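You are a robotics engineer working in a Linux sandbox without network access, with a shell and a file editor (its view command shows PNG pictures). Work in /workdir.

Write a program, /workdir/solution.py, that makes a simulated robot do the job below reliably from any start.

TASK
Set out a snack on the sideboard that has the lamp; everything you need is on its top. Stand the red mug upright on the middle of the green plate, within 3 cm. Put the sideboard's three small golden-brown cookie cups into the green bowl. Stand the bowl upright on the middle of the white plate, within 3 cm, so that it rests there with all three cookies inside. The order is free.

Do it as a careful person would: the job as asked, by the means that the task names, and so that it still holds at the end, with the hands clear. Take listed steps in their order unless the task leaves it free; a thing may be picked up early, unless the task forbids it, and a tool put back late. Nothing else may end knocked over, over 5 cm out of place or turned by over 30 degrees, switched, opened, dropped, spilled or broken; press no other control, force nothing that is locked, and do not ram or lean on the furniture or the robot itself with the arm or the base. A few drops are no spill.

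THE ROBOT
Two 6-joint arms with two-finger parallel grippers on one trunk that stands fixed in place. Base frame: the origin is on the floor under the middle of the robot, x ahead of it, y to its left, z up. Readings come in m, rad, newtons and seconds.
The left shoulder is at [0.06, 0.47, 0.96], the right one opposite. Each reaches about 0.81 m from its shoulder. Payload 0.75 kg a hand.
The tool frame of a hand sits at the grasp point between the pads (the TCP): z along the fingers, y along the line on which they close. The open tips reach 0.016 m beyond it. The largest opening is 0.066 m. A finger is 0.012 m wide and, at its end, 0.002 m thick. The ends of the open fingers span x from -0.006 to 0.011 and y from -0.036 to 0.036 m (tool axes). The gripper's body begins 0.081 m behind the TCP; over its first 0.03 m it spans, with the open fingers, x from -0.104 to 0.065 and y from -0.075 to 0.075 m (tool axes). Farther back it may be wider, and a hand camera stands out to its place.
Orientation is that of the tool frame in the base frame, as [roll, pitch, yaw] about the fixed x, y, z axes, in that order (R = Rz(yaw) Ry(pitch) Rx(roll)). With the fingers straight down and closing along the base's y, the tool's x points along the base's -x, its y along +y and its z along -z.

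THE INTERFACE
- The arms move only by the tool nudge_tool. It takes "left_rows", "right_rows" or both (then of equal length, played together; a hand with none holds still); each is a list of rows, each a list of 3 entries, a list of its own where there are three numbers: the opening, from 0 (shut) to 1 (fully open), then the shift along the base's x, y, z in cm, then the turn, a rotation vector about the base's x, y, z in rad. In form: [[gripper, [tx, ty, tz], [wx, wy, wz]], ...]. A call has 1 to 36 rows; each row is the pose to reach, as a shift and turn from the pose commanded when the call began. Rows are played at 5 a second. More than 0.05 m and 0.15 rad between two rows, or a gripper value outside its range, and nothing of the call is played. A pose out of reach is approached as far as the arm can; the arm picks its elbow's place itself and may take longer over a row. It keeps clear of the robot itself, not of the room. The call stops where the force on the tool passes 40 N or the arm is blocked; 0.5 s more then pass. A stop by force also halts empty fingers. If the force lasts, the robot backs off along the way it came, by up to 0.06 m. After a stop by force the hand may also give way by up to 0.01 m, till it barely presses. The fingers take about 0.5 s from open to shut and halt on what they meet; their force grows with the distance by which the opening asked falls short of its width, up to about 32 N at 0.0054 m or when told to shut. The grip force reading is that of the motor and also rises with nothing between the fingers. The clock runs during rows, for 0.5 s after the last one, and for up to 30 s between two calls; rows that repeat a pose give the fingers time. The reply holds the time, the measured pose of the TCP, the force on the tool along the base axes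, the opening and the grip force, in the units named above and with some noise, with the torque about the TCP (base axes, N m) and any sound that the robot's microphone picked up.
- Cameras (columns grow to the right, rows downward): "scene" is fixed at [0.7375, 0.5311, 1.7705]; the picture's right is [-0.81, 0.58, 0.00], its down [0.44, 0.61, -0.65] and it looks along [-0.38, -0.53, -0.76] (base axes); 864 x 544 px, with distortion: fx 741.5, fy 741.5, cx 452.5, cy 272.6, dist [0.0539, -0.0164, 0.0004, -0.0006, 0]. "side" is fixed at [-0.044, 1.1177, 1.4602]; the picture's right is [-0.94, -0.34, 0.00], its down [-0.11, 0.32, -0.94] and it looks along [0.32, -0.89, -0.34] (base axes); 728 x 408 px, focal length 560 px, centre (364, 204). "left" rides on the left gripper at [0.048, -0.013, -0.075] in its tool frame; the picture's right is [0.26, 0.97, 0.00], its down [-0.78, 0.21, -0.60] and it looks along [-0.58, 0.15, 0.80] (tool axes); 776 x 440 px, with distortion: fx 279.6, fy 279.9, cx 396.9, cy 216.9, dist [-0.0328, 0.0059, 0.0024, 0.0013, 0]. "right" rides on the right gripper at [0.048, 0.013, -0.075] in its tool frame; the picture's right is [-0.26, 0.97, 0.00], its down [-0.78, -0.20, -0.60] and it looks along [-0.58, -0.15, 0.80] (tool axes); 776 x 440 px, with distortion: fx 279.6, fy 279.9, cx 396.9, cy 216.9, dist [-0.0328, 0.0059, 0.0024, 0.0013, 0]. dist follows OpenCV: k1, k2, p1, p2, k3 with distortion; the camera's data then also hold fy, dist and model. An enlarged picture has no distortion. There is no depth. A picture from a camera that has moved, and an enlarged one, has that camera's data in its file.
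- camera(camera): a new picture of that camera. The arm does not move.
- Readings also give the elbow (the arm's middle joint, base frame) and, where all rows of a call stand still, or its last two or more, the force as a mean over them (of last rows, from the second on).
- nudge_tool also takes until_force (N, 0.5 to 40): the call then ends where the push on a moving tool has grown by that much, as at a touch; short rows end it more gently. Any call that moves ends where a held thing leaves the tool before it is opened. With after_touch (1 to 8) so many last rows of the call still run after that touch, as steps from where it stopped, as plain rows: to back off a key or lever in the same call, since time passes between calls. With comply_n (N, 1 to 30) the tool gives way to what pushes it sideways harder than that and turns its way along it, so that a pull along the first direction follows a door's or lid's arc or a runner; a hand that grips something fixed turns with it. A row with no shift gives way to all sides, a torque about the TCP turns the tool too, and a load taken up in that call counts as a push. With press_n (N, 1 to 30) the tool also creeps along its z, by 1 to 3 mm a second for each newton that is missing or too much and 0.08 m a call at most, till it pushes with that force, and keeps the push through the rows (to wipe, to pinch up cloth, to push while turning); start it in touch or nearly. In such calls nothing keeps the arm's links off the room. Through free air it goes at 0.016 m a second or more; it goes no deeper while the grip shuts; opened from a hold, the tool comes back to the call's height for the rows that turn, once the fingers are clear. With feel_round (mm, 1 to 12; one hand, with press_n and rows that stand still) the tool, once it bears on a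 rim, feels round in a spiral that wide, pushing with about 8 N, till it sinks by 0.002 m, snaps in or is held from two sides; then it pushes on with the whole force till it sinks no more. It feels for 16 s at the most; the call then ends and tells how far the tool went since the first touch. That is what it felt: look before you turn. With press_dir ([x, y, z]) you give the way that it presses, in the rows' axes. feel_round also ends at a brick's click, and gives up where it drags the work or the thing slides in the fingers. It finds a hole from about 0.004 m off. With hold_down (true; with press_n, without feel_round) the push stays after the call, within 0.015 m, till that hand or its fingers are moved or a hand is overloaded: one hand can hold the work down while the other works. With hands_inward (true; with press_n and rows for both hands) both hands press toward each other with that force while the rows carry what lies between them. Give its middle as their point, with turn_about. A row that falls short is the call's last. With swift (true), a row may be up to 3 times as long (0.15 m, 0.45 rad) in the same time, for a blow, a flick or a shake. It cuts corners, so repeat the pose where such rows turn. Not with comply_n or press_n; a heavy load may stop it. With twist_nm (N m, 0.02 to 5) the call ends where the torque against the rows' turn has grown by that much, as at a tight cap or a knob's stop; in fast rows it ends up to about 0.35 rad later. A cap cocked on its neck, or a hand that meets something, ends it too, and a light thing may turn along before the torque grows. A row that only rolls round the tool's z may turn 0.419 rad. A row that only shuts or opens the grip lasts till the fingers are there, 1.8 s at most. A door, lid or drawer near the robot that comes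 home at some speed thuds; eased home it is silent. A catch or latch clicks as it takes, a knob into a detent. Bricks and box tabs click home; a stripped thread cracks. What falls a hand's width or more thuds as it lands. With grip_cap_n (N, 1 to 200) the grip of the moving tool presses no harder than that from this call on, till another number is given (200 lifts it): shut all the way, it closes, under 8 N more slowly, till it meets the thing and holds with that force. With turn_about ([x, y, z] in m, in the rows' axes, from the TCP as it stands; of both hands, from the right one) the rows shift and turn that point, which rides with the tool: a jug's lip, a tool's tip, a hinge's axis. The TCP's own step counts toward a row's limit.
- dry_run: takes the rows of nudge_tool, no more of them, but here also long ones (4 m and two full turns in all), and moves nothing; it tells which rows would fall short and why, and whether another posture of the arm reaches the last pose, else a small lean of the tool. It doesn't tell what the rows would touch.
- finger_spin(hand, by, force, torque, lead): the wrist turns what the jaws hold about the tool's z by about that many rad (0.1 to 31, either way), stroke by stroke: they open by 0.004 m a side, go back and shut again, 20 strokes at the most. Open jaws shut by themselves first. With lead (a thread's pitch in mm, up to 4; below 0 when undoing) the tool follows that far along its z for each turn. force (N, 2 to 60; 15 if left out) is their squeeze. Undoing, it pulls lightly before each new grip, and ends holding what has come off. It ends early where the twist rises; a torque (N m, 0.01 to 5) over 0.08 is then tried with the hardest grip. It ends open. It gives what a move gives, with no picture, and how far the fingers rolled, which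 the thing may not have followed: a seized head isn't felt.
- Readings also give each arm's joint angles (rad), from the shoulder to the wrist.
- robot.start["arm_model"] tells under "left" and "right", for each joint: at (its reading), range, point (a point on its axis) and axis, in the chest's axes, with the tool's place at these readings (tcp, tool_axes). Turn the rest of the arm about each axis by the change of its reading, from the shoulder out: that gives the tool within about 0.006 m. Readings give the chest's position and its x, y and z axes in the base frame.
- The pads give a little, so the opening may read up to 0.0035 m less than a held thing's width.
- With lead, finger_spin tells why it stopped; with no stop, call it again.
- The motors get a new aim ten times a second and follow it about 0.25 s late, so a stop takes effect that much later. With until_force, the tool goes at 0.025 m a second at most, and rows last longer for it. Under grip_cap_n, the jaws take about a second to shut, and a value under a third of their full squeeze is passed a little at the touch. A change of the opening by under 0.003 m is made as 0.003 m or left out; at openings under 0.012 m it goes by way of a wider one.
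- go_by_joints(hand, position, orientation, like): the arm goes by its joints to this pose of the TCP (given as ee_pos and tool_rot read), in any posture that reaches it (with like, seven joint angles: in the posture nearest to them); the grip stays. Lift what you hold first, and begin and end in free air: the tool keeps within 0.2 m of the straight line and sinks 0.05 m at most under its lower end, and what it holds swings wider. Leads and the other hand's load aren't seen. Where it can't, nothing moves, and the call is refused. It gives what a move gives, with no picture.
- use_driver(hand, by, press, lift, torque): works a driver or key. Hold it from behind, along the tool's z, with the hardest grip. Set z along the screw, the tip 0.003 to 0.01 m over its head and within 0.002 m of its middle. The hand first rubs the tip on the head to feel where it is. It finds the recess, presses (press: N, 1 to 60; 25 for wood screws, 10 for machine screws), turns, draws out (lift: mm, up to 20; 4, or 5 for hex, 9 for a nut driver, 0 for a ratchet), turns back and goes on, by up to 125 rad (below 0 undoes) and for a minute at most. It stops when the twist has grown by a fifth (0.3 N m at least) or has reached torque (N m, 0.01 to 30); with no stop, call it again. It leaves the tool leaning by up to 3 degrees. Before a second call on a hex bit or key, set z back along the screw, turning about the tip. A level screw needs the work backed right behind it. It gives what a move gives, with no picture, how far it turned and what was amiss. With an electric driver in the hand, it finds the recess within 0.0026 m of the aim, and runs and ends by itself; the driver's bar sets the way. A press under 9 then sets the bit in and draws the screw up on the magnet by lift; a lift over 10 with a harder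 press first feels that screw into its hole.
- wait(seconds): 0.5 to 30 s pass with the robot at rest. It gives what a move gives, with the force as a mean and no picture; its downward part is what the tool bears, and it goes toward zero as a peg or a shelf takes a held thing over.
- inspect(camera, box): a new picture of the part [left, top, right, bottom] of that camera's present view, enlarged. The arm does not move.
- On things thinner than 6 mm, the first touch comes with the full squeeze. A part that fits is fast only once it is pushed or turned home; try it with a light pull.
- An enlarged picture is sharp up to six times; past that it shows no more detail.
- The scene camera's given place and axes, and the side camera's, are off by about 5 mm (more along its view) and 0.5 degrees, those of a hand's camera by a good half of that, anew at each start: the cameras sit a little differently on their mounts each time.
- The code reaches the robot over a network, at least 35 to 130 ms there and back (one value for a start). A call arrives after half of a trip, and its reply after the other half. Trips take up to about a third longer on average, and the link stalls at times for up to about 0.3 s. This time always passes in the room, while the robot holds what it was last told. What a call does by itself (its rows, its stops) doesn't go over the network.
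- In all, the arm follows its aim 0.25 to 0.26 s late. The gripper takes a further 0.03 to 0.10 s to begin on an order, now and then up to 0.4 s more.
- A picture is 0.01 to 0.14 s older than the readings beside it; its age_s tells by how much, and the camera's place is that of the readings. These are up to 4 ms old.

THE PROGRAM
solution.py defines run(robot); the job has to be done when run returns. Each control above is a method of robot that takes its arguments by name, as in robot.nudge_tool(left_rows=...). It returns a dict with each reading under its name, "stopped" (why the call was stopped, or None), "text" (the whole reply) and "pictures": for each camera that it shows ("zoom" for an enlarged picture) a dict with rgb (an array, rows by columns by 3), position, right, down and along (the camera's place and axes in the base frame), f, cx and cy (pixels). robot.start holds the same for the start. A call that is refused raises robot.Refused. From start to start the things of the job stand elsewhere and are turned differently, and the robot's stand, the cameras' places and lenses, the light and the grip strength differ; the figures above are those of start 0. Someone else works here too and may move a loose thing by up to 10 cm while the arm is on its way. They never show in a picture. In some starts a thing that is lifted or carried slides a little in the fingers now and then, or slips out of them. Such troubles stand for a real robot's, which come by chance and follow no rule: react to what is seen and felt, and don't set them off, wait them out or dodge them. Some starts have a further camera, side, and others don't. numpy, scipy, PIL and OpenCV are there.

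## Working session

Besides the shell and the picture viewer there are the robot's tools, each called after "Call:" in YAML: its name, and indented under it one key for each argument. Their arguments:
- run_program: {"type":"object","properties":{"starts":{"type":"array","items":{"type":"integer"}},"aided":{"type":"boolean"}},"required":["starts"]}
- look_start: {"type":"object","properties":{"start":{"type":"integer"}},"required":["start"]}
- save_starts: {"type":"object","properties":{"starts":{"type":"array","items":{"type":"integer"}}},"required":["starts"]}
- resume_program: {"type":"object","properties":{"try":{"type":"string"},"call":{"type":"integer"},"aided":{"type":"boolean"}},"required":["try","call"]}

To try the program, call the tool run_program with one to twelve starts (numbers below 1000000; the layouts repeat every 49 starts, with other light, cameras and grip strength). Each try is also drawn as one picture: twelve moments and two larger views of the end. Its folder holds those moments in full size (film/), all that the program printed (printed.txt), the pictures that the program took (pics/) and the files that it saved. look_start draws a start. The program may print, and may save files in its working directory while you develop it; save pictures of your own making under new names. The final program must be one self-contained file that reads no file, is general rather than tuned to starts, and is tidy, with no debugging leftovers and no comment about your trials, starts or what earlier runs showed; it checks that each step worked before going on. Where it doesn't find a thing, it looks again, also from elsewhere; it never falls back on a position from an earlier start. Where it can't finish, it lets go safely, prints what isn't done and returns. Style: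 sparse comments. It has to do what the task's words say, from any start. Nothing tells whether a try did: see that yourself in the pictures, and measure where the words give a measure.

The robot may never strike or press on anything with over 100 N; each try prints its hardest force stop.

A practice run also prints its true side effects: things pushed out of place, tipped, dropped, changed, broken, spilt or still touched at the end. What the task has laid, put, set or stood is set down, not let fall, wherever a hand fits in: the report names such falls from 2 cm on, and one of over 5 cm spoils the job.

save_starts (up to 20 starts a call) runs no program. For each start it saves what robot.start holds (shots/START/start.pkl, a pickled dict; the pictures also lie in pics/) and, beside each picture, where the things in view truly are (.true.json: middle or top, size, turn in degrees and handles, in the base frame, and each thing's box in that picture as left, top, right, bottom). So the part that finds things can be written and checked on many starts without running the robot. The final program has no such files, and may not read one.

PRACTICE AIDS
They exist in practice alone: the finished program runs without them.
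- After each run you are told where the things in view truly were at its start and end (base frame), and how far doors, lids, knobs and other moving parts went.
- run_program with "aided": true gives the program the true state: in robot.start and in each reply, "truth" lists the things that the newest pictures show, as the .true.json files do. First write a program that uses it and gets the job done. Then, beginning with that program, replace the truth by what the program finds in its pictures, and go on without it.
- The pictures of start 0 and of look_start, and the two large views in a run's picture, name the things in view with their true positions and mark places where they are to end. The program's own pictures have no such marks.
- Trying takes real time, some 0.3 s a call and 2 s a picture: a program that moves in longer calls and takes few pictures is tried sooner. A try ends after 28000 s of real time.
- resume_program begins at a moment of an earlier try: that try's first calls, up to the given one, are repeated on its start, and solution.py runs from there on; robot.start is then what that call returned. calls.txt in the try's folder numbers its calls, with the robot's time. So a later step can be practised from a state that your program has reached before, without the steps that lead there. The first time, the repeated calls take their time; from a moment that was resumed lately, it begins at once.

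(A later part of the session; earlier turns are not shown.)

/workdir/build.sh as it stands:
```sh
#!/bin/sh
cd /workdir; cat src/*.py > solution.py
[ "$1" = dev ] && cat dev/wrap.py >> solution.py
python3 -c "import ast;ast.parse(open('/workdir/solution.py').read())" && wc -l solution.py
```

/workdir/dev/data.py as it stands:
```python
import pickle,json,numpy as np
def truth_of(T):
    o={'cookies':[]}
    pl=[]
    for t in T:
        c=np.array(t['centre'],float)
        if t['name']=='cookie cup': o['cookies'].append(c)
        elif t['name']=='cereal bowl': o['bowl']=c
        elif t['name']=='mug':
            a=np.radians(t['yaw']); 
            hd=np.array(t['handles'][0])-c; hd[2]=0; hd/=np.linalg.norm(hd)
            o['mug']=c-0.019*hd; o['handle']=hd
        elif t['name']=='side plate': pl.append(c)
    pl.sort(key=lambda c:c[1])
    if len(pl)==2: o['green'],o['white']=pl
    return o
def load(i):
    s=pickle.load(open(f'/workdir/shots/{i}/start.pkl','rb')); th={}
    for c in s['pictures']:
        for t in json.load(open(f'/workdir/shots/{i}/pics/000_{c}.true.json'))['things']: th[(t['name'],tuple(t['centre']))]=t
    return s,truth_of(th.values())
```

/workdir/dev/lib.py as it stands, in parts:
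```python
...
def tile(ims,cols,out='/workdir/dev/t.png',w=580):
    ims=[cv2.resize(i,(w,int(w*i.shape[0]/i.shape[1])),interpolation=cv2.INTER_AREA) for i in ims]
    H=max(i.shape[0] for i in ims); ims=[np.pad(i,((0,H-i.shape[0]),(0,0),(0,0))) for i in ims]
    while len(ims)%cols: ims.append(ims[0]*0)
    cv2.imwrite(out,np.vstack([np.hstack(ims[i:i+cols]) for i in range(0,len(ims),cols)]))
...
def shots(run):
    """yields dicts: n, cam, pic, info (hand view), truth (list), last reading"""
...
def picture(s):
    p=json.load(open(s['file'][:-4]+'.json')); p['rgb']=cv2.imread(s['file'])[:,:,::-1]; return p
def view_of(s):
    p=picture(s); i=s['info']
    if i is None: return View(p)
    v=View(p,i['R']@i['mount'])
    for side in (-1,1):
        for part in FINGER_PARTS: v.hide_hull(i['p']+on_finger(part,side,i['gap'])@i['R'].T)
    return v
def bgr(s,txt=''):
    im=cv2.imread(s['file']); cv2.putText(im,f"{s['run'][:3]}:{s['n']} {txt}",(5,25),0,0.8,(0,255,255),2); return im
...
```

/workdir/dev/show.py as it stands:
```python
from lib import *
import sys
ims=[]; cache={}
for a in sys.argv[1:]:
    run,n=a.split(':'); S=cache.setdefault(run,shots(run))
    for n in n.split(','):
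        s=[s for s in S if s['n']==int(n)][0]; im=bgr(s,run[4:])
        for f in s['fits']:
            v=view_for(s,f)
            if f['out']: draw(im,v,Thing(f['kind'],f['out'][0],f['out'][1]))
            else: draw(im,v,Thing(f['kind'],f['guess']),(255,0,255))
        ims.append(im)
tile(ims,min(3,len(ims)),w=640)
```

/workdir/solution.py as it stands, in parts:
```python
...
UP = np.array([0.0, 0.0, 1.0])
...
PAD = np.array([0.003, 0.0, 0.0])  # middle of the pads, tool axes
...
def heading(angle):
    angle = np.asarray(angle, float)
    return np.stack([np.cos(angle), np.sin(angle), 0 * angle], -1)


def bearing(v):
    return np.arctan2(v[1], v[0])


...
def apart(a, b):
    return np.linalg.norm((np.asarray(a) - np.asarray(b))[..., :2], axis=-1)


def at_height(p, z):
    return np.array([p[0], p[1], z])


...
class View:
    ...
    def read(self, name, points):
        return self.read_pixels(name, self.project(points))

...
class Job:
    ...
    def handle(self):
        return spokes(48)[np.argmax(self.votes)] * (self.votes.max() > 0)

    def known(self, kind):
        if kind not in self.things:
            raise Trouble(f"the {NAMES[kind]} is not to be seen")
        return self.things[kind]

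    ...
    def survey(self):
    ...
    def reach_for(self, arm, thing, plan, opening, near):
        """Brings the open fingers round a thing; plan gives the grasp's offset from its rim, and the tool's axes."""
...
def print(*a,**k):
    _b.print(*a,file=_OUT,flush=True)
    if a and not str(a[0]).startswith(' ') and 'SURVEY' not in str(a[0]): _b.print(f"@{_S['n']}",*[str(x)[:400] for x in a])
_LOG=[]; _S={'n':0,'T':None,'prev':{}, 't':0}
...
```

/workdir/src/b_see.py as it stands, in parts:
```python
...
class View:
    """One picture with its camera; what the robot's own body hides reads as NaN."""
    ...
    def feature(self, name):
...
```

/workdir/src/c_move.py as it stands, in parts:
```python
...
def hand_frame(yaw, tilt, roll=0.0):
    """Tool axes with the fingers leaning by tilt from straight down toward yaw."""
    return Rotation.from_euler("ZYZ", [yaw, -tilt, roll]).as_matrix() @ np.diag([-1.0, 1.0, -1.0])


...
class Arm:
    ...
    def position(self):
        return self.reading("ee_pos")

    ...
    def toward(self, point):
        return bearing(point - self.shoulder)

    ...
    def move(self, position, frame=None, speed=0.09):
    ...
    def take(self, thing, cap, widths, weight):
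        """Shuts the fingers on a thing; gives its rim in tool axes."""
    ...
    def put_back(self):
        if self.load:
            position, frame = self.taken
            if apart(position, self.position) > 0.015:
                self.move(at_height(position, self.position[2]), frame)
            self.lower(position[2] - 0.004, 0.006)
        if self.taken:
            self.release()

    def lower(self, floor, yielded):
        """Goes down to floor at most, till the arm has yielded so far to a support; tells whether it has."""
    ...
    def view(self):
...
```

Call:
run_program:
  starts: [22,23,24,25,26,27]
  aided: true

```text
start 22: the program ran to its end; ended at 372 s after 243 calls; force stops 0; side effects: none; picture: runs/011_start22/film.png
truly, at the start (base frame, m): mug middle [0.366, -0.188, 0.947], turned -90.0 degrees; side plate middle [0.604, -0.203, 0.91], turned 179.0 degrees; cookie cup middle [0.376, 0.165, 0.92], turned -175.0 degrees; cereal bowl middle [0.43, 0.0, 0.934], turned -90.0 degrees; cookie cup middle [0.443, 0.131, 0.921], turned 86.0 degrees; cookie cup middle [0.336, 0.281, 0.92], turned -141.0 degrees; side plate middle [0.61, 0.02, 0.911], turned -90.0 degrees; lamp knob middle [0.399, 0.514, 0.985], turned to 90.0 degrees (shut 0.0, open 90.0); table lamp cord middle [0.647, 0.128, 0.913]
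truly, at the end (base frame, m): mug middle [0.607, -0.205, 0.954], turned -62.0 degrees; side plate middle [0.604, -0.203, 0.91], turned 179.0 degrees; cookie cup middle [0.631, 0.063, 0.945], turned -115.0 degrees; cereal bowl middle [0.614, 0.037, 0.941], turned -50.0 degrees; cookie cup middle [0.595, 0.038, 0.936], turned 105.0 degrees; cookie cup middle [0.632, 0.015, 0.94], turned -153.0 degrees; side plate middle [0.61, 0.02, 0.911], turned -90.0 degrees; lamp knob middle [0.399, 0.514, 0.985], turned to 90.0 degrees (shut 0.0, open 90.0); table lamp middle [0.399, 0.602, 1.075], turned -90.0 degrees
truly, parts that move: lamp knob turns from 0 (shut) to 90 (open) degrees: 90 at the start, 90 to 90 on the way, 90 at the end; right sideboard drawer slides from 0 (shut) to 340 (open) mm: 0 at the start, 0 to 0 on the way, 0 at the end; wide sideboard drawer slides from 0 (shut) to 340 (open) mm: 0 at the start, 0 to 0 on the way, 0 at the end
@95 induced bowl 2
@97 trouble: induced
@121 induced bowl 16
@123 trouble: induced
@177 induced mug 6
@179 trouble: induced
@201 induced mug 19
@203 trouble: induced
@243 END 243 calls 370s real 651

start 23: the program ran to its end; ended at 342 s after 257 calls; force stops 0; side effects: none; picture: runs/011_start23/film.png
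truly, at the start (base frame, m): mug middle [0.342, -0.16, 0.947], turned -90.0 degrees; side plate middle [0.55, -0.135, 0.91], turned -90.0 degrees; cookie cup middle [0.298, 0.132, 0.92], turned 108.0 degrees; cereal bowl middle [0.355, 0.001, 0.934], turned 1.0 degrees; cookie cup middle [0.416, 0.292, 0.921], turned -11.0 degrees; cookie cup middle [0.321, 0.345, 0.92], turned -7.0 degrees; side plate middle [0.56, 0.07, 0.911], turned -90.0 degrees; table lamp cord middle [0.597, 0.178, 0.913]; lamp knob middle [0.349, 0.564, 0.985], turned to 90.0 degrees (shut 0.0, open 90.0)
truly, at the end (base frame, m): mug middle [0.551, -0.146, 0.954], turned -67.0 degrees; side plate middle [0.55, -0.135, 0.91], turned -90.0 degrees; cookie cup middle [0.543, 0.062, 0.936], turned 166.0 degrees; cereal bowl middle [0.562, 0.063, 0.941], turned 68.0 degrees; cookie cup middle [0.583, 0.044, 0.944], turned -23.0 degrees; cookie cup middle [0.577, 0.088, 0.94], turned 78.0 degrees; side plate middle [0.56, 0.07, 0.911], turned -90.0 degrees; lamp knob middle [0.349, 0.564, 0.985], turned to 90.0 degrees (shut 0.0, open 90.0); table lamp middle [0.349, 0.652, 1.075], turned -90.0 degrees; table lamp cord middle [0.597, 0.178, 0.913]
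truly, parts that move: lamp knob turns from 0 (shut) to 90 (open) degrees: 90 at the start, 90 to 90 on the way, 90 at the end; right sideboard drawer slides from 0 (shut) to 340 (open) mm: 0 at the start, 0 to 0 on the way, 0 at the end; wide sideboard drawer slides from 0 (shut) to 340 (open) mm: 0 at the start, 0 to 0 on the way, 0 at the end
@101 induced bowl 6
@103 trouble: induced
@126 induced bowl 19
@128 trouble: induced
@185 induced mug 11
@187 trouble: induced
@214 induced mug 19
@216 trouble: induced
@257 END 257 calls 339s real 608

start 24: the program ran to its end; ended at 433 s after 315 calls; force stops 0; side effects: none; picture: runs/011_start24/film.png
truly, at the start (base frame, m): mug middle [0.313, -0.198, 0.947], turned -90.0 degrees; side plate middle [0.55, -0.135, 0.91], turned -90.0 degrees; cookie cup middle [0.343, 0.173, 0.92], turned -6.0 degrees; cereal bowl middle [0.342, 0.023, 0.934], turned -164.0 degrees; cookie cup middle [0.417, 0.223, 0.921], turned -55.0 degrees; cookie cup middle [0.355, 0.301, 0.92], turned 88.0 degrees; side plate middle [0.56, 0.07, 0.911], turned -90.0 degrees; table lamp cord middle [0.597, 0.178, 0.913]; lamp knob middle [0.349, 0.564, 0.985], turned to 90.0 degrees (shut 0.0, open 90.0)
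truly, at the end (base frame, m): mug middle [0.377, -0.164, 0.947], turned -34.0 degrees; side plate middle [0.55, -0.135, 0.91], turned -90.0 degrees; cookie cup middle [0.542, 0.07, 0.935], turned 48.0 degrees; cereal bowl middle [0.56, 0.07, 0.941], turned -105.0 degrees; cookie cup middle [0.581, 0.051, 0.946], turned -43.0 degrees; cookie cup middle [0.576, 0.095, 0.947], turned 166.0 degrees; side plate middle [0.56, 0.07, 0.911], turned -90.0 degrees; table lamp cord middle [0.597, 0.178, 0.913]; right sideboard drawer middle [0.472, 0.016, 0.761], slid to 0.0 (shut 0.0, open 0.34); table lamp plug middle [0.805, -0.17, 1.06], turned -90.0 degrees
truly, parts that move: lamp knob turns from 0 (shut) to 90 (open) degrees: 90 at the start, 90 to 90 on the way, 90 at the end; right sideboard drawer slides from 0 (shut) to 340 (open) mm: 0 at the start, 0 to 0 on the way, 0 at the end
@95 induced bowl 8
@97 trouble: induced
@120 induced bowl 16
@122 trouble: induced
@175 induced mug 14
@177 trouble: induced
@199 induced mug 29
@201 trouble: induced
@227 trouble: the green plate is not where it was
@261 trouble: the green plate is not where it was
@295 trouble: the green plate is not where it was
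@315 not done: mug
@315 END 315 calls 432s real 800

start 25: the program ran to its end; ended at 354 s after 252 calls; force stops 0; side effects: none; picture: runs/011_start25/film.png
truly, at the start (base frame, m): mug middle [0.389, -0.247, 0.947], turned -90.0 degrees; side plate middle [0.6, -0.185, 0.91], turned -90.0 degrees; cookie cup middle [0.347, 0.115, 0.92], turned 178.0 degrees; cereal bowl middle [0.391, -0.033, 0.934], turned 109.0 degrees; cookie cup middle [0.427, 0.116, 0.921], turned -163.0 degrees; cookie cup middle [0.346, 0.217, 0.92], turned 92.0 degrees; side plate middle [0.61, 0.02, 0.911], turned -90.0 degrees; table lamp cord middle [0.647, 0.128, 0.913]
truly, at the end (base frame, m): mug middle [0.6, -0.198, 0.954], turned -75.0 degrees; side plate middle [0.6, -0.185, 0.91], turned -90.0 degrees; cookie cup middle [0.602, 0.044, 0.938], turned 132.0 degrees; cereal bowl middle [0.6, 0.022, 0.941], turned 82.0 degrees; cookie cup middle [0.581, 0.002, 0.943], turned 139.0 degrees; cookie cup middle [0.625, 0.007, 0.94], turned 100.0 degrees; side plate middle [0.61, 0.02, 0.911], turned -90.0 degrees; lamp knob middle [0.399, 0.514, 0.985], turned to 90.0 degrees (shut 0.0, open 90.0); table lamp middle [0.399, 0.602, 1.075], turned -90.0 degrees
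truly, parts that move: lamp knob turns from 0 (shut) to 90 (open) degrees: 90 at the start, 90 to 90 on the way, 90 at the end; right sideboard drawer slides from 0 (shut) to 340 (open) mm: 0 at the start, 0 to 0 on the way, 0 at the end; wide sideboard drawer slides from 0 (shut) to 340 (open) mm: 0 at the start, 0 to 0 on the way, 0 at the end
@92 induced bowl 6
@94 trouble: induced
@131 induced bowl 8
@133 trouble: induced
@186 induced mug 5
@188 trouble: induced
@210 induced mug 19
@212 trouble: induced
@252 END 252 calls 351s real 654

start 26: the program ran to its end; ended at 437 s after 291 calls; force stops 0; side effects: mug red tipped; mug was let fall 4 cm into its place; picture: runs/011_start26/film.png
truly, at the start (base frame, m): mug middle [0.317, -0.181, 0.947], turned -90.0 degrees; side plate middle [0.55, -0.135, 0.91], turned -90.0 degrees; cookie cup middle [0.285, 0.198, 0.92], turned 68.0 degrees; cereal bowl middle [0.327, 0.013, 0.934], turned 93.0 degrees; cookie cup middle [0.398, 0.253, 0.921], turned 160.0 degrees; cookie cup middle [0.306, 0.377, 0.92], turned 122.0 degrees; side plate middle [0.56, 0.07, 0.911], turned -90.0 degrees; table lamp cord middle [0.597, 0.178, 0.913]; lamp knob middle [0.349, 0.564, 0.985], turned to 90.0 degrees (shut 0.0, open 90.0); right sideboard drawer middle [0.472, 0.016, 0.761], slid to 0.0 (shut 0.0, open 0.34)
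truly, at the end (base frame, m): mug middle [0.412, -0.131, 0.938], turned -44.0 degrees; side plate middle [0.552, -0.135, 0.91], turned -90.0 degrees; cookie cup middle [0.556, 0.084, 0.935], turned 24.0 degrees; cereal bowl middle [0.558, 0.066, 0.941], turned 70.0 degrees; cookie cup middle [0.54, 0.043, 0.946], turned 83.0 degrees; cookie cup middle [0.585, 0.053, 0.947], turned 114.0 degrees; side plate middle [0.56, 0.07, 0.911], turned -90.0 degrees; table lamp cord middle [0.597, 0.178, 0.913]; right sideboard drawer middle [0.472, 0.016, 0.761], slid to 0.0 (shut 0.0, open 0.34); table lamp plug middle [0.805, -0.17, 1.06], turned -90.0 degrees
truly, parts that move: lamp knob turns from 0 (shut) to 90 (open) degrees: 90 at the start, 90 to 90 on the way, 90 at the end; right sideboard drawer slides from 0 (shut) to 340 (open) mm: 0 at the start, 0 to 0 on the way, 0 at the end; wide sideboard drawer slides from 0 (shut) to 340 (open) mm: 0 at the start, 0 to 0 on the way, 0 at the end
@74 trouble: the cookie is not where it was
@122 induced bowl 6
@124 trouble: induced
@149 induced bowl 22
@151 trouble: induced
@208 induced mug 6
@210 trouble: induced
@229 trouble: the mug is not where it was
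@245 trouble: the mug is not where it was
@261 trouble: the mug is not where it was
@277 trouble: the mug is not where it was
@291 not done: mug
@291 END 291 calls 437s real 839

start 27: the program ran to its end; ended at 503 s after 301 calls; force stops 0; side effects: mug red tipped; mug red was dropped, not set down; mug was let fall 90 cm into its place; picture: runs/011_start27/film.png
truly, at the start (base frame, m): mug middle [0.292, -0.169, 0.947], turned -90.0 degrees; side plate middle [0.55, -0.135, 0.91], turned -90.0 degrees; cookie cup middle [0.338, 0.172, 0.92], turned 73.0 degrees; cereal bowl middle [0.347, 0.02, 0.934], turned -101.0 degrees; cookie cup middle [0.412, 0.228, 0.921], turned -117.0 degrees; cookie cup middle [0.31, 0.245, 0.92], turned -111.0 degrees; side plate middle [0.56, 0.07, 0.911], turned -90.0 degrees; table lamp cord middle [0.597, 0.178, 0.913]; lamp knob middle [0.349, 0.564, 0.985], turned to 90.0 degrees (shut 0.0, open 90.0)
truly, at the end (base frame, m): mug middle [0.24, -0.151, 0.045], turned -149.0 degrees; side plate middle [0.55, -0.135, 0.91], turned -90.0 degrees; cookie cup middle [0.541, 0.058, 0.935], turned 132.0 degrees; cereal bowl middle [0.558, 0.062, 0.941], turned -35.0 degrees; cookie cup middle [0.577, 0.083, 0.946], turned -46.0 degrees; cookie cup middle [0.576, 0.036, 0.949], turned -109.0 degrees; side plate middle [0.56, 0.07, 0.911], turned -90.0 degrees; table lamp cord middle [0.597, 0.178, 0.913]; right sideboard drawer middle [0.472, 0.016, 0.761], slid to -0.0 (shut 0.0, open 0.34); table lamp plug middle [0.805, -0.17, 1.06], turned -90.0 degrees
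truly, parts that move: lamp knob turns from 0 (shut) to 90 (open) degrees: 90 at the start, 90 to 90 on the way, 90 at the end; right sideboard drawer slides from 0 (shut) to 340 (open) mm: 0 at the start, 0 to 0 on the way, -0 at the end
@96 induced bowl 7
@98 trouble: induced
@124 induced bowl 24
@125 trouble: the left hand lost what it held
@177 induced mug 19
@179 trouble: induced
@201 induced mug 29
@202 !!STOP stopped in row 3 (right hand): the held thing left the tool; the commanded pose is now the measured one
@202 trouble: the right hand lost what it held
@229 trouble: the mug is not where it was
@254 trouble: the mug is not to be seen
@278 trouble: the mug is not where it was
@301 not done: mug
@301 END 301 calls 503s real 875
```

```bash
cd /workdir && sed -n '/ 218 /,/ 229 /p' runs/011_start24/log.txt | grep -v '^ *2[3-9][0-9] \|^ *1[0-9][0-9] ' | tail -22 | cut -c1-170; echo; awk '/^ *20[0-9] |^ *21[0-4] |~20[0-9]|~21[0-6]|induced mug/' runs/011_start26/log.txt | cut -c1-170; echo; awk '/^ *19[6-9] |^ *20[0-4] |~19[6-9]|~20[0-6]|induced mug/' runs/011_start27/log.txt | cut -c1-170
```

```text
      ~271 mug [373 -163 947] tilt 0 d26
      ~291 mug [373 -164 991] tilt 2 d42
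      ~293 mug [559 -148 986] tilt 2 d187
  held mug[549 -135 1031] tr1.00 tl1 e[2 -2 -2]/2 foot[551 -134 937]
trouble: the green plate is not where it was
      ~296 mug [372 -166 991] tilt 2 d188
  304 lower [974 6] True at[332 -131 998]
      ~305 mug [377 -164 947] tilt 0 d23
  305 grip (0.42,) g27.6 f0.0 at[333 -132 998]
   306 418s r mv[320 -146 1049] e[2 0 4] F[3 0 -10] g27.6
   307 423s l mv[189 245 1090] e[-1 1 8] F[7 -11 6] g66.0
   308 425s r mv[267 -313 1090] e[-2 -2 0] F[8 8 5] g27.6
  310 fit bowl[560 71 974] -> bowl[560 72 974] tr1.00 tl0 e[-0 2 -1]/1
  311 fit mug[365 -150 994] -> mug[362 -157 994] tr0.98 tl0 e[1 -3 0]/0
  312 fit green[548 -136 919] -> green[550 -134 919] tr1.00 tl1 e[0 1 0]/0
  313 fit white[560 72 920] -> white[559 72 920] tr1.00 tl1 e[-1 2 0]/1
313 SURVEY bias[-2 11] bowl[560 72 974] tr1.00 tl0 e[-0 2 -1]/1 | mug[362 -157 994] tr0.98 tl0 e[1 -3 0]/0 | green[550 -134 919] tr1.00 tl1 e[0 1 0]/0 | white[559 72 920]
   314 432s l mv[505 116 1060] e[0 -1 -5] F[-21 16 -11] g66.0
  315 look bowl[560 71 974] tr1.00 tl0 e[-0 1 -1]/1 mt0.94
  315 content 418 filled 3
not done: mug
END 315 calls 432s real 800

  200 look mug[315 -168 994] tr0.79 tl0 e[-2 -6 -0]/0 mt0.86 handle[-13 -99] v0.32
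   201 298s r mv[278 -155 1020] e[0 -0 -2] F[1 4 8] g29.1
  202 look mug[317 -169 994] tr0.85 tl0 e[0 -7 -0]/0 mt0.86 handle[-13 -99] v0.81
   203 300s r mv[291 -143 981] e[0 -1 -2] F[-0 2 8] g29.1
  204 grip (0, 200) g6.4 f29.9 at[291 -144 978]
  206 grip (0.21696969696969698,) g14.4 f0.0 at[292 -144 978]
   207 305s r mv[292 -144 985] e[-0 1 -3] F[0 -1 -10] g14.4
  208 grip (0, 200) g5.4 f29.5 at[292 -143 984]
induced mug 6
      ~209 mug [321 -176 993] tilt 3 d44
   209 308s r mv[292 -143 1018] e[1 2 10] F[-0 1 -14] g5.4
  212 lower [974 6] True at[294 -139 1029]
      ~213 mug [411 -131 939] tilt 89 d112
  213 grip (0.42,) g27.2 f0.1 at[294 -140 1029]
   214 314s r mv[282 -155 1080] e[-0 -1 8] F[1 -0 -10] g27.2

induced mug 19
   196 275s r mv[272 -118 981] e[0 2 -2] F[1 0 6] g28.1
  197 grip (0, 200) g5.4 f33.2 at[273 -115 977]
  199 grip (0.2018181818181818,) g13.3 f0.1 at[272 -115 977]
   200 280s r mv[272 -115 1002] e[1 2 4] F[0 0 -11] g13.3
  201 grip (0, 200) g3.2 f32.8 at[273 -113 1007]
induced mug 29
      ~202 mug [255 -171 62] tilt 36 d887
      ~203 mug [242 -148 46] tilt 49 d31
  203 grip (0.42,) g28.1 f0.0 at[273 -110 1034]
   204 286s r mv[263 -127 1085] e[1 3 4] F[1 -0 -10] g28.1
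```

```bash
cd /workdir/dev && python3 show.py 011_start24:225,227 011_start26:205,210 011_start27:179,197
```

```text
Traceback (most recent call last):
  File "/workdir/dev/show.py", line 7, in <module>
    s=[s for s in S if s['n']==int(n)][0]; im=bgr(s,run[4:])
      ~~~~~~~~~~~~~~~~~~~~~~~~~~~~~~~~^^^
IndexError: list index out of range
```

```bash
cd /workdir/dev && grep -n "fit green.*None\|held" ../runs/011_start24/log.txt; python3 show.py 011_start24:227,261
```

```text
187:  held bowl[557 72 1007] tr1.00 tl0 e[-0 1 -2]/2 foot[557 72 939]
279:  227 fit green[550 -134 919] -> None
280:  held mug[550 -134 1030] tr1.00 tl1 e[-5 -4 -7]/7 foot[551 -132 936]
309:  261 fit green[550 -134 919] -> None
310:  held mug[548 -134 1031] tr1.00 tl2 e[-2 -2 -1]/2 foot[550 -132 937]
341:  295 fit green[550 -134 919] -> None
342:  held mug[549 -135 1031] tr1.00 tl1 e[2 -2 -2]/2 foot[551 -134 937]
```

View /workdir/dev/t.png

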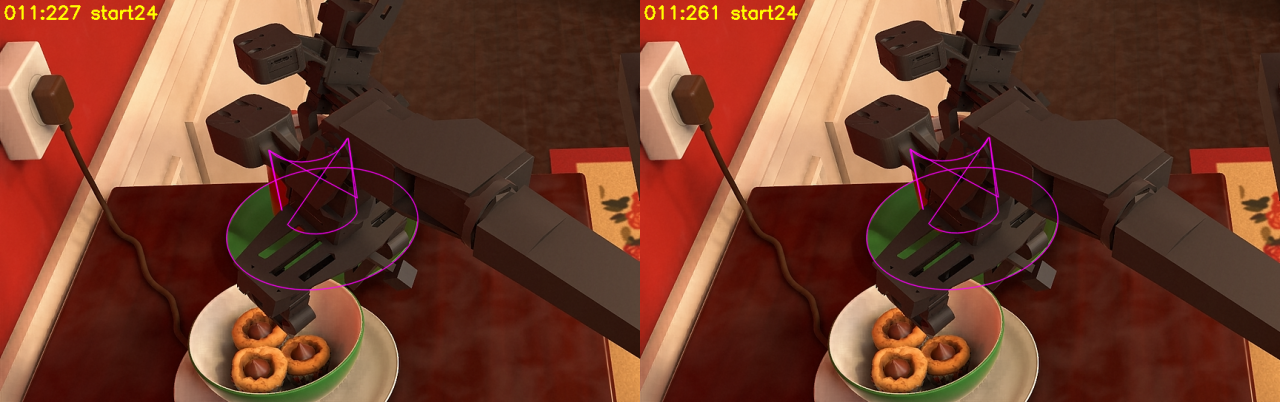

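```bash
cd /workdir/dev && cat > t16.py <<'E'
from lib import *
ims=[]
for run in sys.argv[2:]:
    for s in shots(run):
        i=s['info']
        if i and i['load']>1 and i['hand']==sys.argv[1]:
            t=[t for t in s['truth'] if t['name']==('mug' if i['hand']=='right' else 'cereal bowl')][0]
            ims.append(bgr(s,f"dz{1000*(i['p'][2]-t['centre'][2]):.0f} t{t['tilt']} g{i['gap']*1000:.1f}"))
tile(ims,4,w=480)
E
python3 t16.py right 011_start22 011_start23 011_start25
```

```text
(no output)
```

View /workdir/dev/t.png

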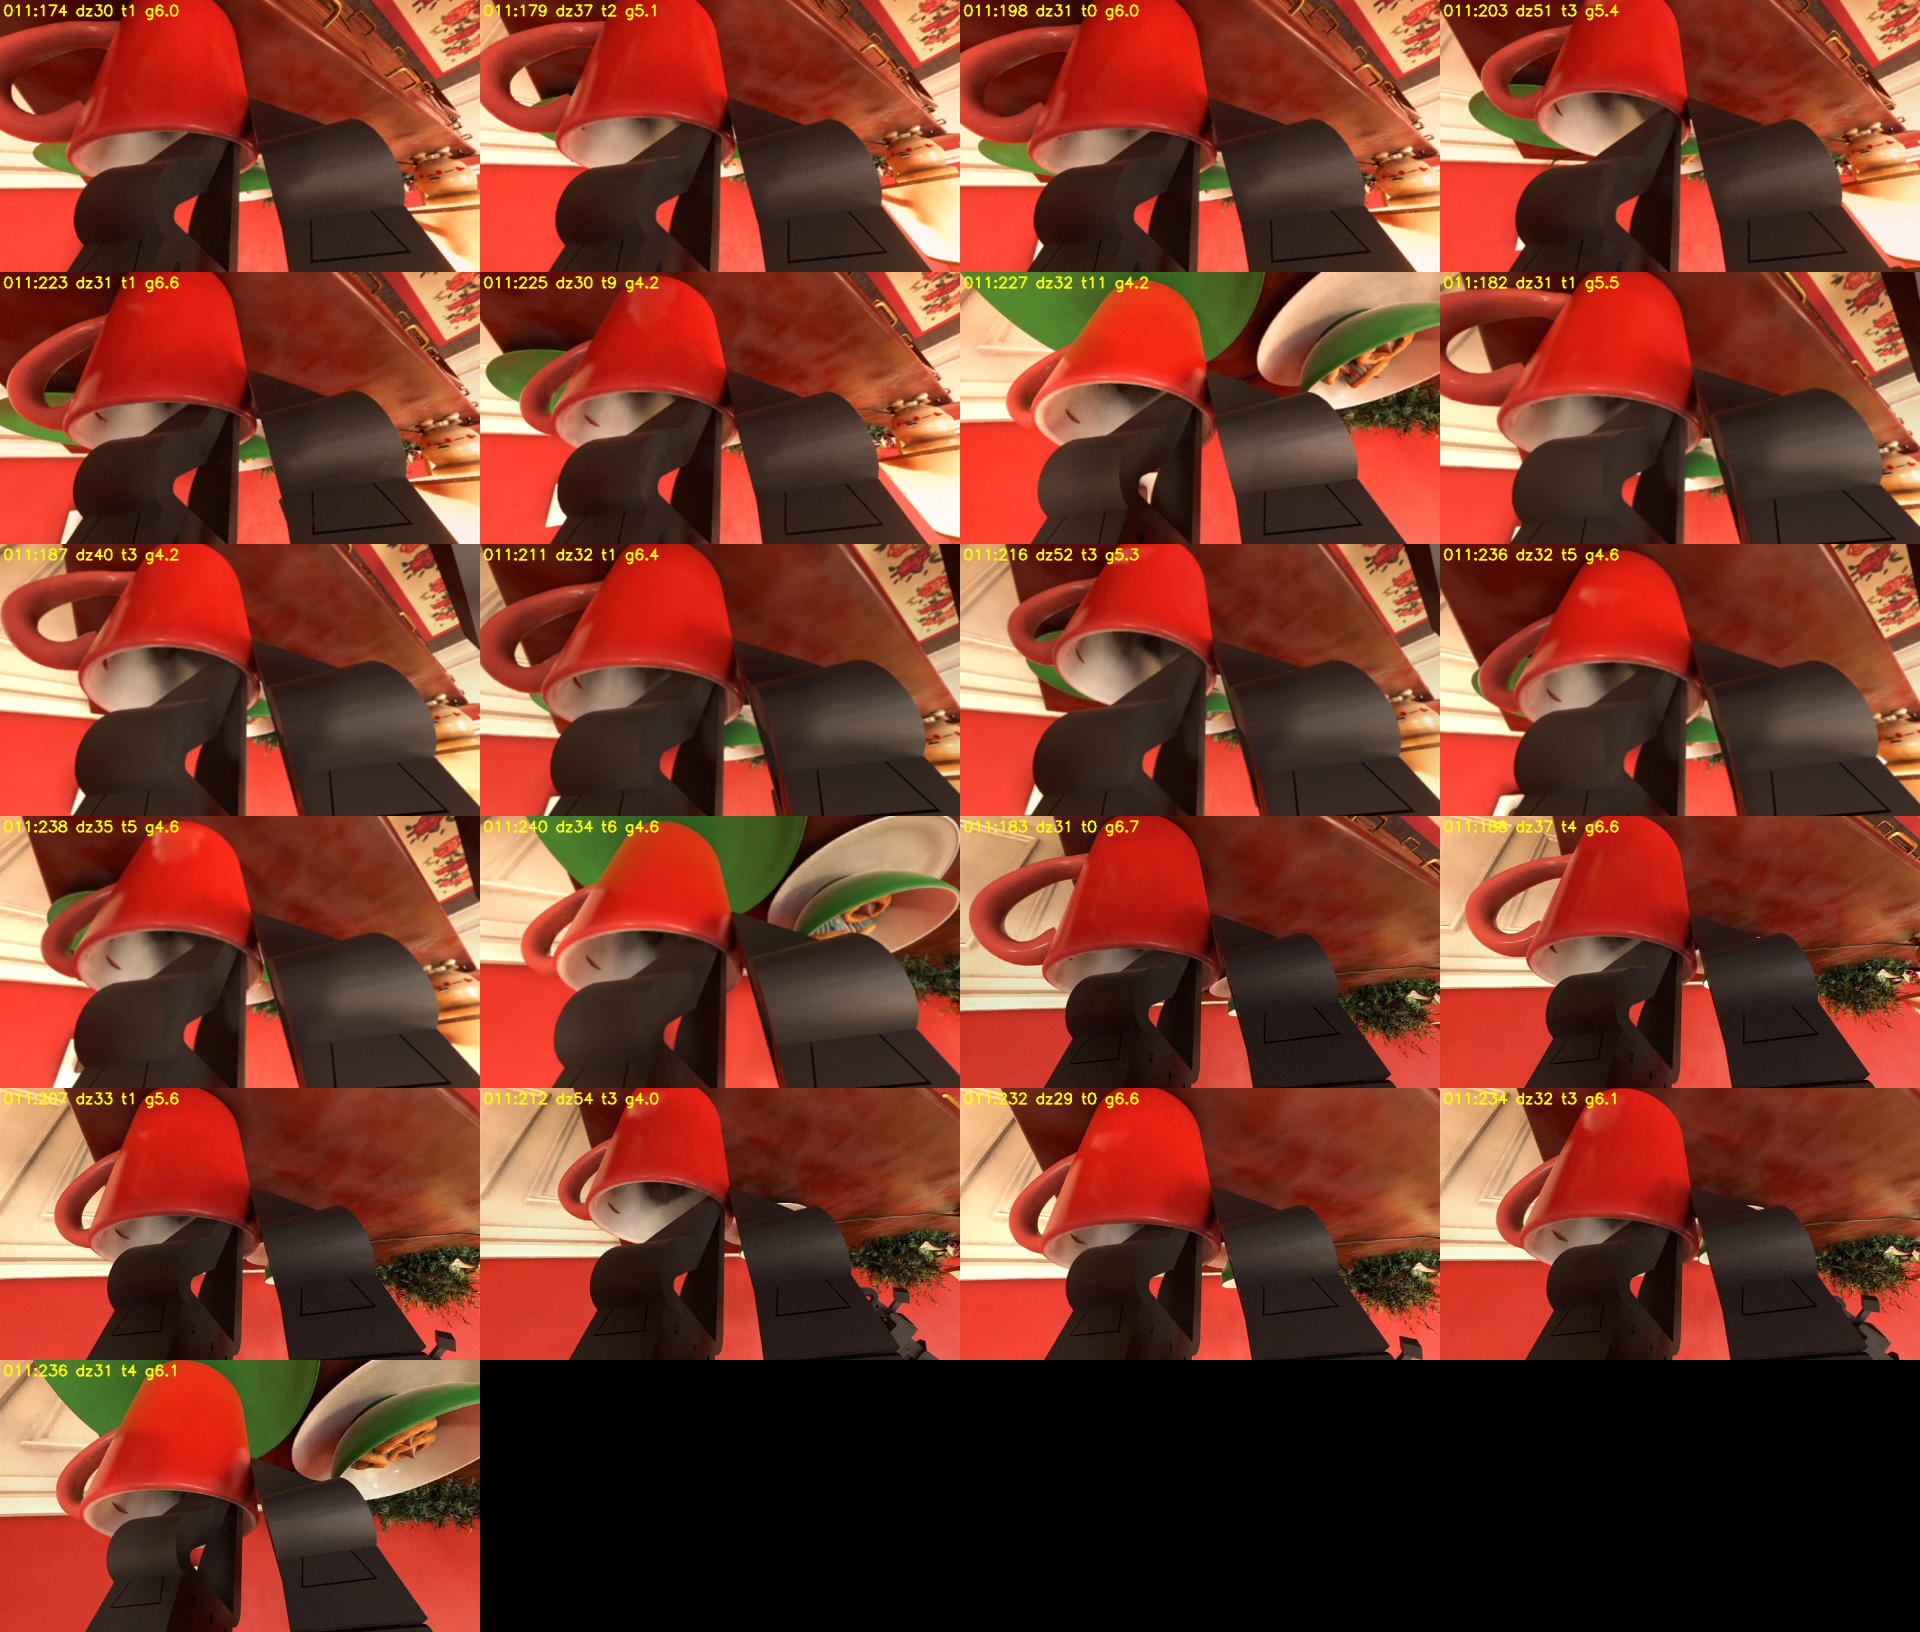

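```bash
cd /workdir && python3 - <<'E'
p='/workdir/src/c_move.py'; s=open(p).read()
s=s.replace('''            if apart(position, self.position) > 0.015:
                self.move(at_height(position, self.position[2]), frame)
            self.lower(position[2] - 0.004, 0.006)
''','''            if apart(position, self.position) > 0.015:
                self.move(at_height(position, self.position[2]), frame)
            if self.position[2] > position[2] + 0.008:
                self.move(position + 0.006 * UP, frame, 0.03)
                self.lower(position[2] - 0.008, 0.006)
''')
open(p,'w').write(s)
E
cat > dev/exp_mug.py <<'E'


def _run(robot):
    job=Job(robot); job.survey(); arm=job.arms['right']
    import random
    P=[(d,f,t) for t in (0.38,0.52) for d,f in ((0.014,0.0),(0.014,0.007),(0.022,0.005),(0.022,0.011),(0.028,0.008),(0.028,0.014))]
    random.Random(int(job.things['mug'].rim[0]*1e5)).shuffle(P)
    def mug(): return [t for t in _S['T'] if t['name']=='mug'][0]
    def ang(t): h=np.subtract(t['handles'][0],t['centre']); return np.degrees(bearing(h))
    for d,f,tilt in P:
        def plan(m):
            yaw=arm.toward(m.rim); side=heading(yaw+np.pi/2)
            if job.handle@side>0.6: side=-side
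            frame=hand_frame(yaw,tilt)
            return 0.037*side-d*UP+f*heading(yaw)-frame@PAD, frame
        try:
            job.votes[:]=0
            th=job.reach_for(arm,job.known('mug'),plan,0.44,0.028+d); t0=mug()
            arm.take(th,200,(0.003,0.02),3.0); _LOG.append((_S['n'],'took',{},dict(kind='mug',rim=th.rim.copy())))
            arm.view(); t1=mug(); g1=arm.gap; z1=arm.position[2]
            arm.move(arm.position+0.039*UP); arm.view(); t2=mug(); z2=arm.position[2]
            print(f"EXP d{d*1000:.0f} f{f*1000:.0f} t{tilt} gap {g1*1000:.1f}>{arm.gap*1000:.1f} tilt {t1['tilt']}>{t2['tilt']} roll {ang(t1)-ang(t0):.0f}>{ang(t2)-ang(t0):.0f} shift {apart(t1['centre'],t0['centre'])*1000:.0f} drop {1000*(z2-z1-t2['centre'][2]+t1['centre'][2]):.0f} h{ang(t0):.0f}")
            arm.put_back()
        except Trouble as e:
            print('trouble',e); arm.put_back(); job.survey()
E
./build.sh dev; cat dev/exp_mug.py >> solution.py
```

```text
1069 solution.py
```

Call:
run_program:
  starts: [22,18,13,25]
  aided: true

```text
start 22: the program ran to its end; ended at 278 s after 207 calls; force stops 0; side effects: none; picture: runs/012_start22/film.png
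truly, at the start (base frame, m): mug middle [0.366, -0.188, 0.947], turned -90.0 degrees; side plate middle [0.604, -0.203, 0.91], turned 179.0 degrees; cookie cup middle [0.376, 0.165, 0.92], turned -175.0 degrees; cereal bowl middle [0.43, 0.0, 0.934], turned -90.0 degrees; cookie cup middle [0.443, 0.131, 0.921], turned 86.0 degrees; cookie cup middle [0.336, 0.281, 0.92], turned -141.0 degrees; side plate middle [0.61, 0.02, 0.911], turned -90.0 degrees; lamp knob middle [0.399, 0.514, 0.985], turned to 90.0 degrees (shut 0.0, open 90.0); table lamp cord middle [0.647, 0.128, 0.913]
truly, at the end (base frame, m): mug middle [0.446, -0.035, 0.947], turned 79.0 degrees; side plate middle [0.604, -0.203, 0.91], turned 179.0 degrees; cookie cup middle [0.376, 0.165, 0.92], turned -175.0 degrees; cereal bowl middle [0.405, 0.079, 0.934], turned -90.0 degrees; cookie cup middle [0.445, 0.153, 0.921], turned 75.0 degrees; cookie cup middle [0.336, 0.281, 0.92], turned -141.0 degrees; side plate middle [0.61, 0.02, 0.911], turned -90.0 degrees; lamp knob middle [0.399, 0.514, 0.985], turned to 90.0 degrees (shut 0.0, open 90.0); right sideboard drawer middle [0.522, -0.034, 0.761], slid to 0.0 (shut 0.0, open 0.34); table lamp cord middle [0.647, 0.128, 0.913]; table lamp middle [0.399, 0.602, 1.075], turned -90.0 degrees
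truly, parts that move: lamp knob turns from 0 (shut) to 90 (open) degrees: 90 at the start, 90 to 90 on the way, 90 at the end; right sideboard drawer slides from 0 (shut) to 340 (open) mm: 0 at the start, 0 to 0 on the way, 0 at the end
@16 EXP d22 f11 t0.52 gap 9.3>6.6 tilt 1>13 roll 5>14 shift 4 drop 4 h-90
@32 EXP d14 f7 t0.52 gap 5.4>5.4 tilt 3>4 roll 13>14 shift 15 drop 0 h-49
@49 EXP d14 f7 t0.38 gap 6.0>6.0 tilt 2>4 roll 13>11 shift 13 drop 3 h-34
@68 EXP d14 f0 t0.38 gap 6.3>6.3 tilt 2>2 roll 0>-2 shift 2 drop 2 h-21
@85 EXP d22 f5 t0.52 gap 8.4>4.2 tilt 1>15 roll 2>12 shift 6 drop -3 h-22
@101 EXP d22 f11 t0.38 gap 5.7>5.4 tilt 2>4 roll 14>13 shift 13 drop 1 h6
@118 EXP d22 f5 t0.38 gap 6.9>6.9 tilt 0>1 roll 7>6 shift 6 drop 0 h21
@135 EXP d28 f14 t0.38 gap 6.3>5.1 tilt 4>8 roll 17>19 shift 15 drop 1 h27
@150 trouble the right hand lost what it held
@167 EXP d14 f0 t0.52 gap 6.9>6.6 tilt 2>4 roll 5>5 shift 3 drop 1 h56
@182 trouble the right hand lost what it held
@199 EXP d28 f8 t0.38 gap 6.9>6.6 tilt 2>3 roll 8>7 shift 6 drop 0 h70
@207 END 207 calls 278s real 798

start 18: the program ran to its end; ended at 231 s after 205 calls; force stops 0; side effects: none; picture: runs/012_start18/film.png
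truly, at the start (base frame, m): mug middle [0.291, -0.155, 0.947], turned -90.0 degrees; side plate middle [0.55, -0.135, 0.91], turned -90.0 degrees; cookie cup middle [0.315, 0.174, 0.92], turned 111.0 degrees; cereal bowl middle [0.329, 0.023, 0.934], turned -16.0 degrees; cookie cup middle [0.409, 0.166, 0.921], turned -177.0 degrees; cookie cup middle [0.349, 0.356, 0.92], turned -84.0 degrees; side plate middle [0.56, 0.07, 0.911], turned -90.0 degrees; lamp knob middle [0.349, 0.564, 0.985], turned to 90.0 degrees (shut 0.0, open 90.0); table lamp cord middle [0.597, 0.178, 0.913]
truly, at the end (base frame, m): mug middle [0.338, -0.023, 0.947], turned 52.0 degrees; side plate middle [0.55, -0.135, 0.91], turned -90.0 degrees; cookie cup middle [0.315, 0.174, 0.92], turned 111.0 degrees; cereal bowl middle [0.32, 0.083, 0.934], turned -25.0 degrees; cookie cup middle [0.409, 0.166, 0.921], turned -177.0 degrees; cookie cup middle [0.349, 0.356, 0.92], turned -84.0 degrees; side plate middle [0.56, 0.07, 0.911], turned -90.0 degrees; lamp knob middle [0.349, 0.564, 0.985], turned to 90.0 degrees (shut 0.0, open 90.0); right sideboard drawer middle [0.472, 0.016, 0.761], slid to 0.0 (shut 0.0, open 0.34); table lamp middle [0.349, 0.652, 1.075], turned -90.0 degrees; table lamp cord middle [0.597, 0.178, 0.913]
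truly, parts that move: lamp knob turns from 0 (shut) to 90 (open) degrees: 90 at the start, 90 to 90 on the way, 90 at the end; right sideboard drawer slides from 0 (shut) to 340 (open) mm: 0 at the start, 0 to 0 on the way, 0 at the end
@16 EXP d14 f7 t0.38 gap 4.6>4.6 tilt 4>4 roll 14>12 shift 15 drop 1 h-90
@32 EXP d22 f5 t0.52 gap 7.7>6.6 tilt 0>7 roll 4>8 shift 6 drop 4 h-81
@48 EXP d28 f14 t0.38 gap 6.3>5.6 tilt 4>7 roll 18>18 shift 17 drop 4 h-70
@64 EXP d22 f5 t0.38 gap 6.6>6.6 tilt 0>4 roll 4>4 shift 4 drop 2 h-49
@81 EXP d14 f0 t0.52 gap 6.6>6.6 tilt 0>4 roll 2>1 shift 3 drop 3 h-45
@98 EXP d28 f8 t0.38 gap 8.0>7.3 tilt 1>3 roll 1>2 shift 2 drop 2 h-44
@114 EXP d22 f11 t0.52 gap 7.3>6.3 tilt 5>9 roll 13>15 shift 17 drop 5 h-40
@130 EXP d28 f14 t0.52 gap 11.5>5.9 tilt 0>12 roll 4>17 shift 7 drop 1 h-16
@148 EXP d22 f11 t0.38 gap 5.6>5.3 tilt 1>4 roll 15>15 shift 13 drop 1 h13
@167 EXP d14 f0 t0.38 gap 4.6>4.6 tilt 2>2 roll -2>-3 shift 1 drop 0 h30
@183 EXP d14 f7 t0.52 gap 6.6>6.6 tilt 3>5 roll 15>14 shift 13 drop 2 h28
@199 EXP d28 f8 t0.52 gap 10.1>5.3 tilt 0>13 roll -2>10 shift 3 drop -2 h43
@205 END 205 calls 230s real 567

start 13: the program ran to its end; ended at 250 s after 212 calls; force stops 0; side effects: none; picture: runs/012_start13/film.png
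truly, at the start (base frame, m): mug middle [0.299, -0.138, 0.947], turned -90.0 degrees; side plate middle [0.55, -0.135, 0.91], turned -90.0 degrees; cookie cup middle [0.304, 0.181, 0.92], turned 111.0 degrees; cereal bowl middle [0.38, 0.05, 0.934], turned -90.0 degrees; cookie cup middle [0.428, 0.207, 0.921], turned -91.0 degrees; cookie cup middle [0.332, 0.362, 0.92], turned -56.0 degrees; side plate middle [0.56, 0.07, 0.911], turned -90.0 degrees; table lamp cord middle [0.597, 0.178, 0.913]; lamp knob middle [0.349, 0.564, 0.985], turned to 90.0 degrees (shut 0.0, open 90.0)
truly, at the end (base frame, m): mug middle [0.323, 0.037, 0.947], turned 45.0 degrees; side plate middle [0.55, -0.135, 0.91], turned -90.0 degrees; cookie cup middle [0.304, 0.181, 0.92], turned 111.0 degrees; cereal bowl middle [0.395, 0.146, 0.934], turned -98.0 degrees; cookie cup middle [0.436, 0.222, 0.921], turned -87.0 degrees; cookie cup middle [0.332, 0.362, 0.92], turned -56.0 degrees; side plate middle [0.56, 0.07, 0.911], turned -90.0 degrees; lamp knob middle [0.349, 0.564, 0.985], turned to 90.0 degrees (shut 0.0, open 90.0); right sideboard drawer middle [0.472, 0.016, 0.761], slid to 0.0 (shut 0.0, open 0.34); table lamp middle [0.349, 0.652, 1.075], turned -90.0 degrees; table lamp cord middle [0.597, 0.178, 0.913]
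truly, parts that move: lamp knob turns from 0 (shut) to 90 (open) degrees: 90 at the start, 90 to 90 on the way, 90 at the end; right sideboard drawer slides from 0 (shut) to 340 (open) mm: 0 at the start, 0 to 0 on the way, 0 at the end
@17 EXP d14 f7 t0.52 gap 5.3>5.3 tilt 4>7 roll 16>14 shift 17 drop 3 h-90
@33 EXP d22 f11 t0.38 gap 5.3>3.8 tilt 5>12 roll 20>23 shift 20 drop 6 h-76
@49 EXP d22 f11 t0.52 gap 6.6>5.9 tilt 4>9 roll 18>19 shift 21 drop 5 h-45
@64 EXP d28 f8 t0.52 gap 11.2>5.3 tilt 2>13 roll -0>14 shift 4 drop -4 h-18
@65 trouble the right hand lost what it held
@83 EXP d14 f0 t0.52 gap 6.6>6.6 tilt 0>4 roll 4>2 shift 5 drop 3 h5
@98 trouble the right hand lost what it held
@119 EXP d28 f8 t0.38 gap 7.7>6.3 tilt 0>6 roll 1>5 shift 4 drop 2 h2
@136 EXP d22 f5 t0.52 gap 8.4>7.7 tilt 1>4 roll 1>2 shift 4 drop 2 h9
@155 EXP d22 f5 t0.38 gap 7.0>6.6 tilt 0>3 roll 2>2 shift 2 drop 1 h12
@172 EXP d14 f0 t0.38 gap 5.9>5.9 tilt 0>5 roll 1>-1 shift 4 drop 3 h13
@188 EXP d28 f14 t0.38 gap 6.6>4.9 tilt 3>7 roll 15>18 shift 13 drop 4 h13
@204 EXP d14 f7 t0.38 gap 5.9>5.9 tilt 0>3 roll 11>10 shift 9 drop 1 h35
@212 END 212 calls 250s real 804

start 25: the program ran to its end; ended at 259 s after 220 calls; force stops 0; side effects: none; picture: runs/012_start25/film.png
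truly, at the start (base frame, m): mug middle [0.389, -0.247, 0.947], turned -90.0 degrees; side plate middle [0.6, -0.185, 0.91], turned -90.0 degrees; cookie cup middle [0.347, 0.115, 0.92], turned 178.0 degrees; cereal bowl middle [0.391, -0.033, 0.934], turned 109.0 degrees; cookie cup middle [0.427, 0.116, 0.921], turned -163.0 degrees; cookie cup middle [0.346, 0.217, 0.92], turned 92.0 degrees; side plate middle [0.61, 0.02, 0.911], turned -90.0 degrees; table lamp cord middle [0.647, 0.128, 0.913]
truly, at the end (base frame, m): mug middle [0.505, -0.104, 0.947], turned 12.0 degrees; side plate middle [0.603, -0.189, 0.91], turned -95.0 degrees; cookie cup middle [0.347, 0.115, 0.92], turned 178.0 degrees; cereal bowl middle [0.38, -0.027, 0.934], turned 120.0 degrees; cookie cup middle [0.427, 0.116, 0.921], turned -163.0 degrees; cookie cup middle [0.346, 0.217, 0.92], turned 92.0 degrees; side plate middle [0.61, 0.02, 0.911], turned -90.0 degrees; lamp knob middle [0.399, 0.514, 0.985], turned to 90.0 degrees (shut 0.0, open 90.0); right sideboard drawer middle [0.522, -0.034, 0.761], slid to 0.0 (shut 0.0, open 0.34); table lamp middle [0.399, 0.602, 1.075], turned -90.0 degrees; table lamp cord middle [0.647, 0.128, 0.913]; table lamp plug middle [0.855, -0.22, 1.06], turned -90.0 degrees
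truly, parts that move: lamp knob turns from 0 (shut) to 90 (open) degrees: 90 at the start, 90 to 90 on the way, 90 at the end; right sideboard drawer slides from 0 (shut) to 340 (open) mm: 0 at the start, 0 to 0 on the way, 0 at the end
@15 trouble the right hand lost what it held
@32 EXP d22 f11 t0.38 gap 6.1>5.9 tilt 3>5 roll 21>18 shift 21 drop 3 h-56
@48 EXP d22 f11 t0.52 gap 6.4>6.2 tilt 6>6 roll 15>14 shift 16 drop 1 h-38
@65 EXP d28 f14 t0.38 gap 5.8>5.4 tilt 7>8 roll 21>22 shift 20 drop 0 h-16
@81 EXP d28 f14 t0.52 gap 9.9>7.2 tilt 2>7 roll 4>14 shift 7 drop -1 h7
@100 EXP d14 f7 t0.38 gap 4.2>4.2 tilt 4>4 roll -20>-19 shift 12 drop -1 h34
@121 EXP d14 f0 t0.52 gap 6.4>6.2 tilt 0>1 roll -3>-1 shift 2 drop -0 h15
@139 EXP d22 f5 t0.38 gap 6.2>6.1 tilt 1>2 roll 6>5 shift 6 drop 1 h12
@158 EXP d14 f7 t0.52 gap 6.2>5.8 tilt 7>8 roll -18>-17 shift 11 drop 2 h16
@179 EXP d14 f0 t0.38 gap 5.4>5.4 tilt 3>4 roll 9>6 shift 7 drop 3 h-4
@195 EXP d22 f5 t0.52 gap 7.4>7.0 tilt 6>6 roll 20>18 shift 17 drop 3 h3
@214 EXP d28 f8 t0.38 gap 5.9>4.6 tilt 8>9 roll -18>-20 shift 11 drop 2 h34
@220 END 220 calls 259s real 500
```

```bash
cd /workdir/dev && python3 - <<'E'
from lib import *
S={(s['run'],s['n']):s for r in ('011_start23','011_start22') for s in shots(r)}
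ims=[]
for k in (('011_start23',211),('011_start23',216),('011_start22',227)):
    s=S[k]; v=view_of(s); f=View(picture(s)).feature('red'); im=bgr(s); im[v.hidden>0]=im[v.hidden>0]//2+np.uint8([60,0,0])
    ims+=[im,cv2.applyColorMap(np.clip(f/2.5*255,0,255).astype(np.uint8),cv2.COLORMAP_TURBO)]
tile(ims,2,w=776)
E
```

```text
(no output)
```

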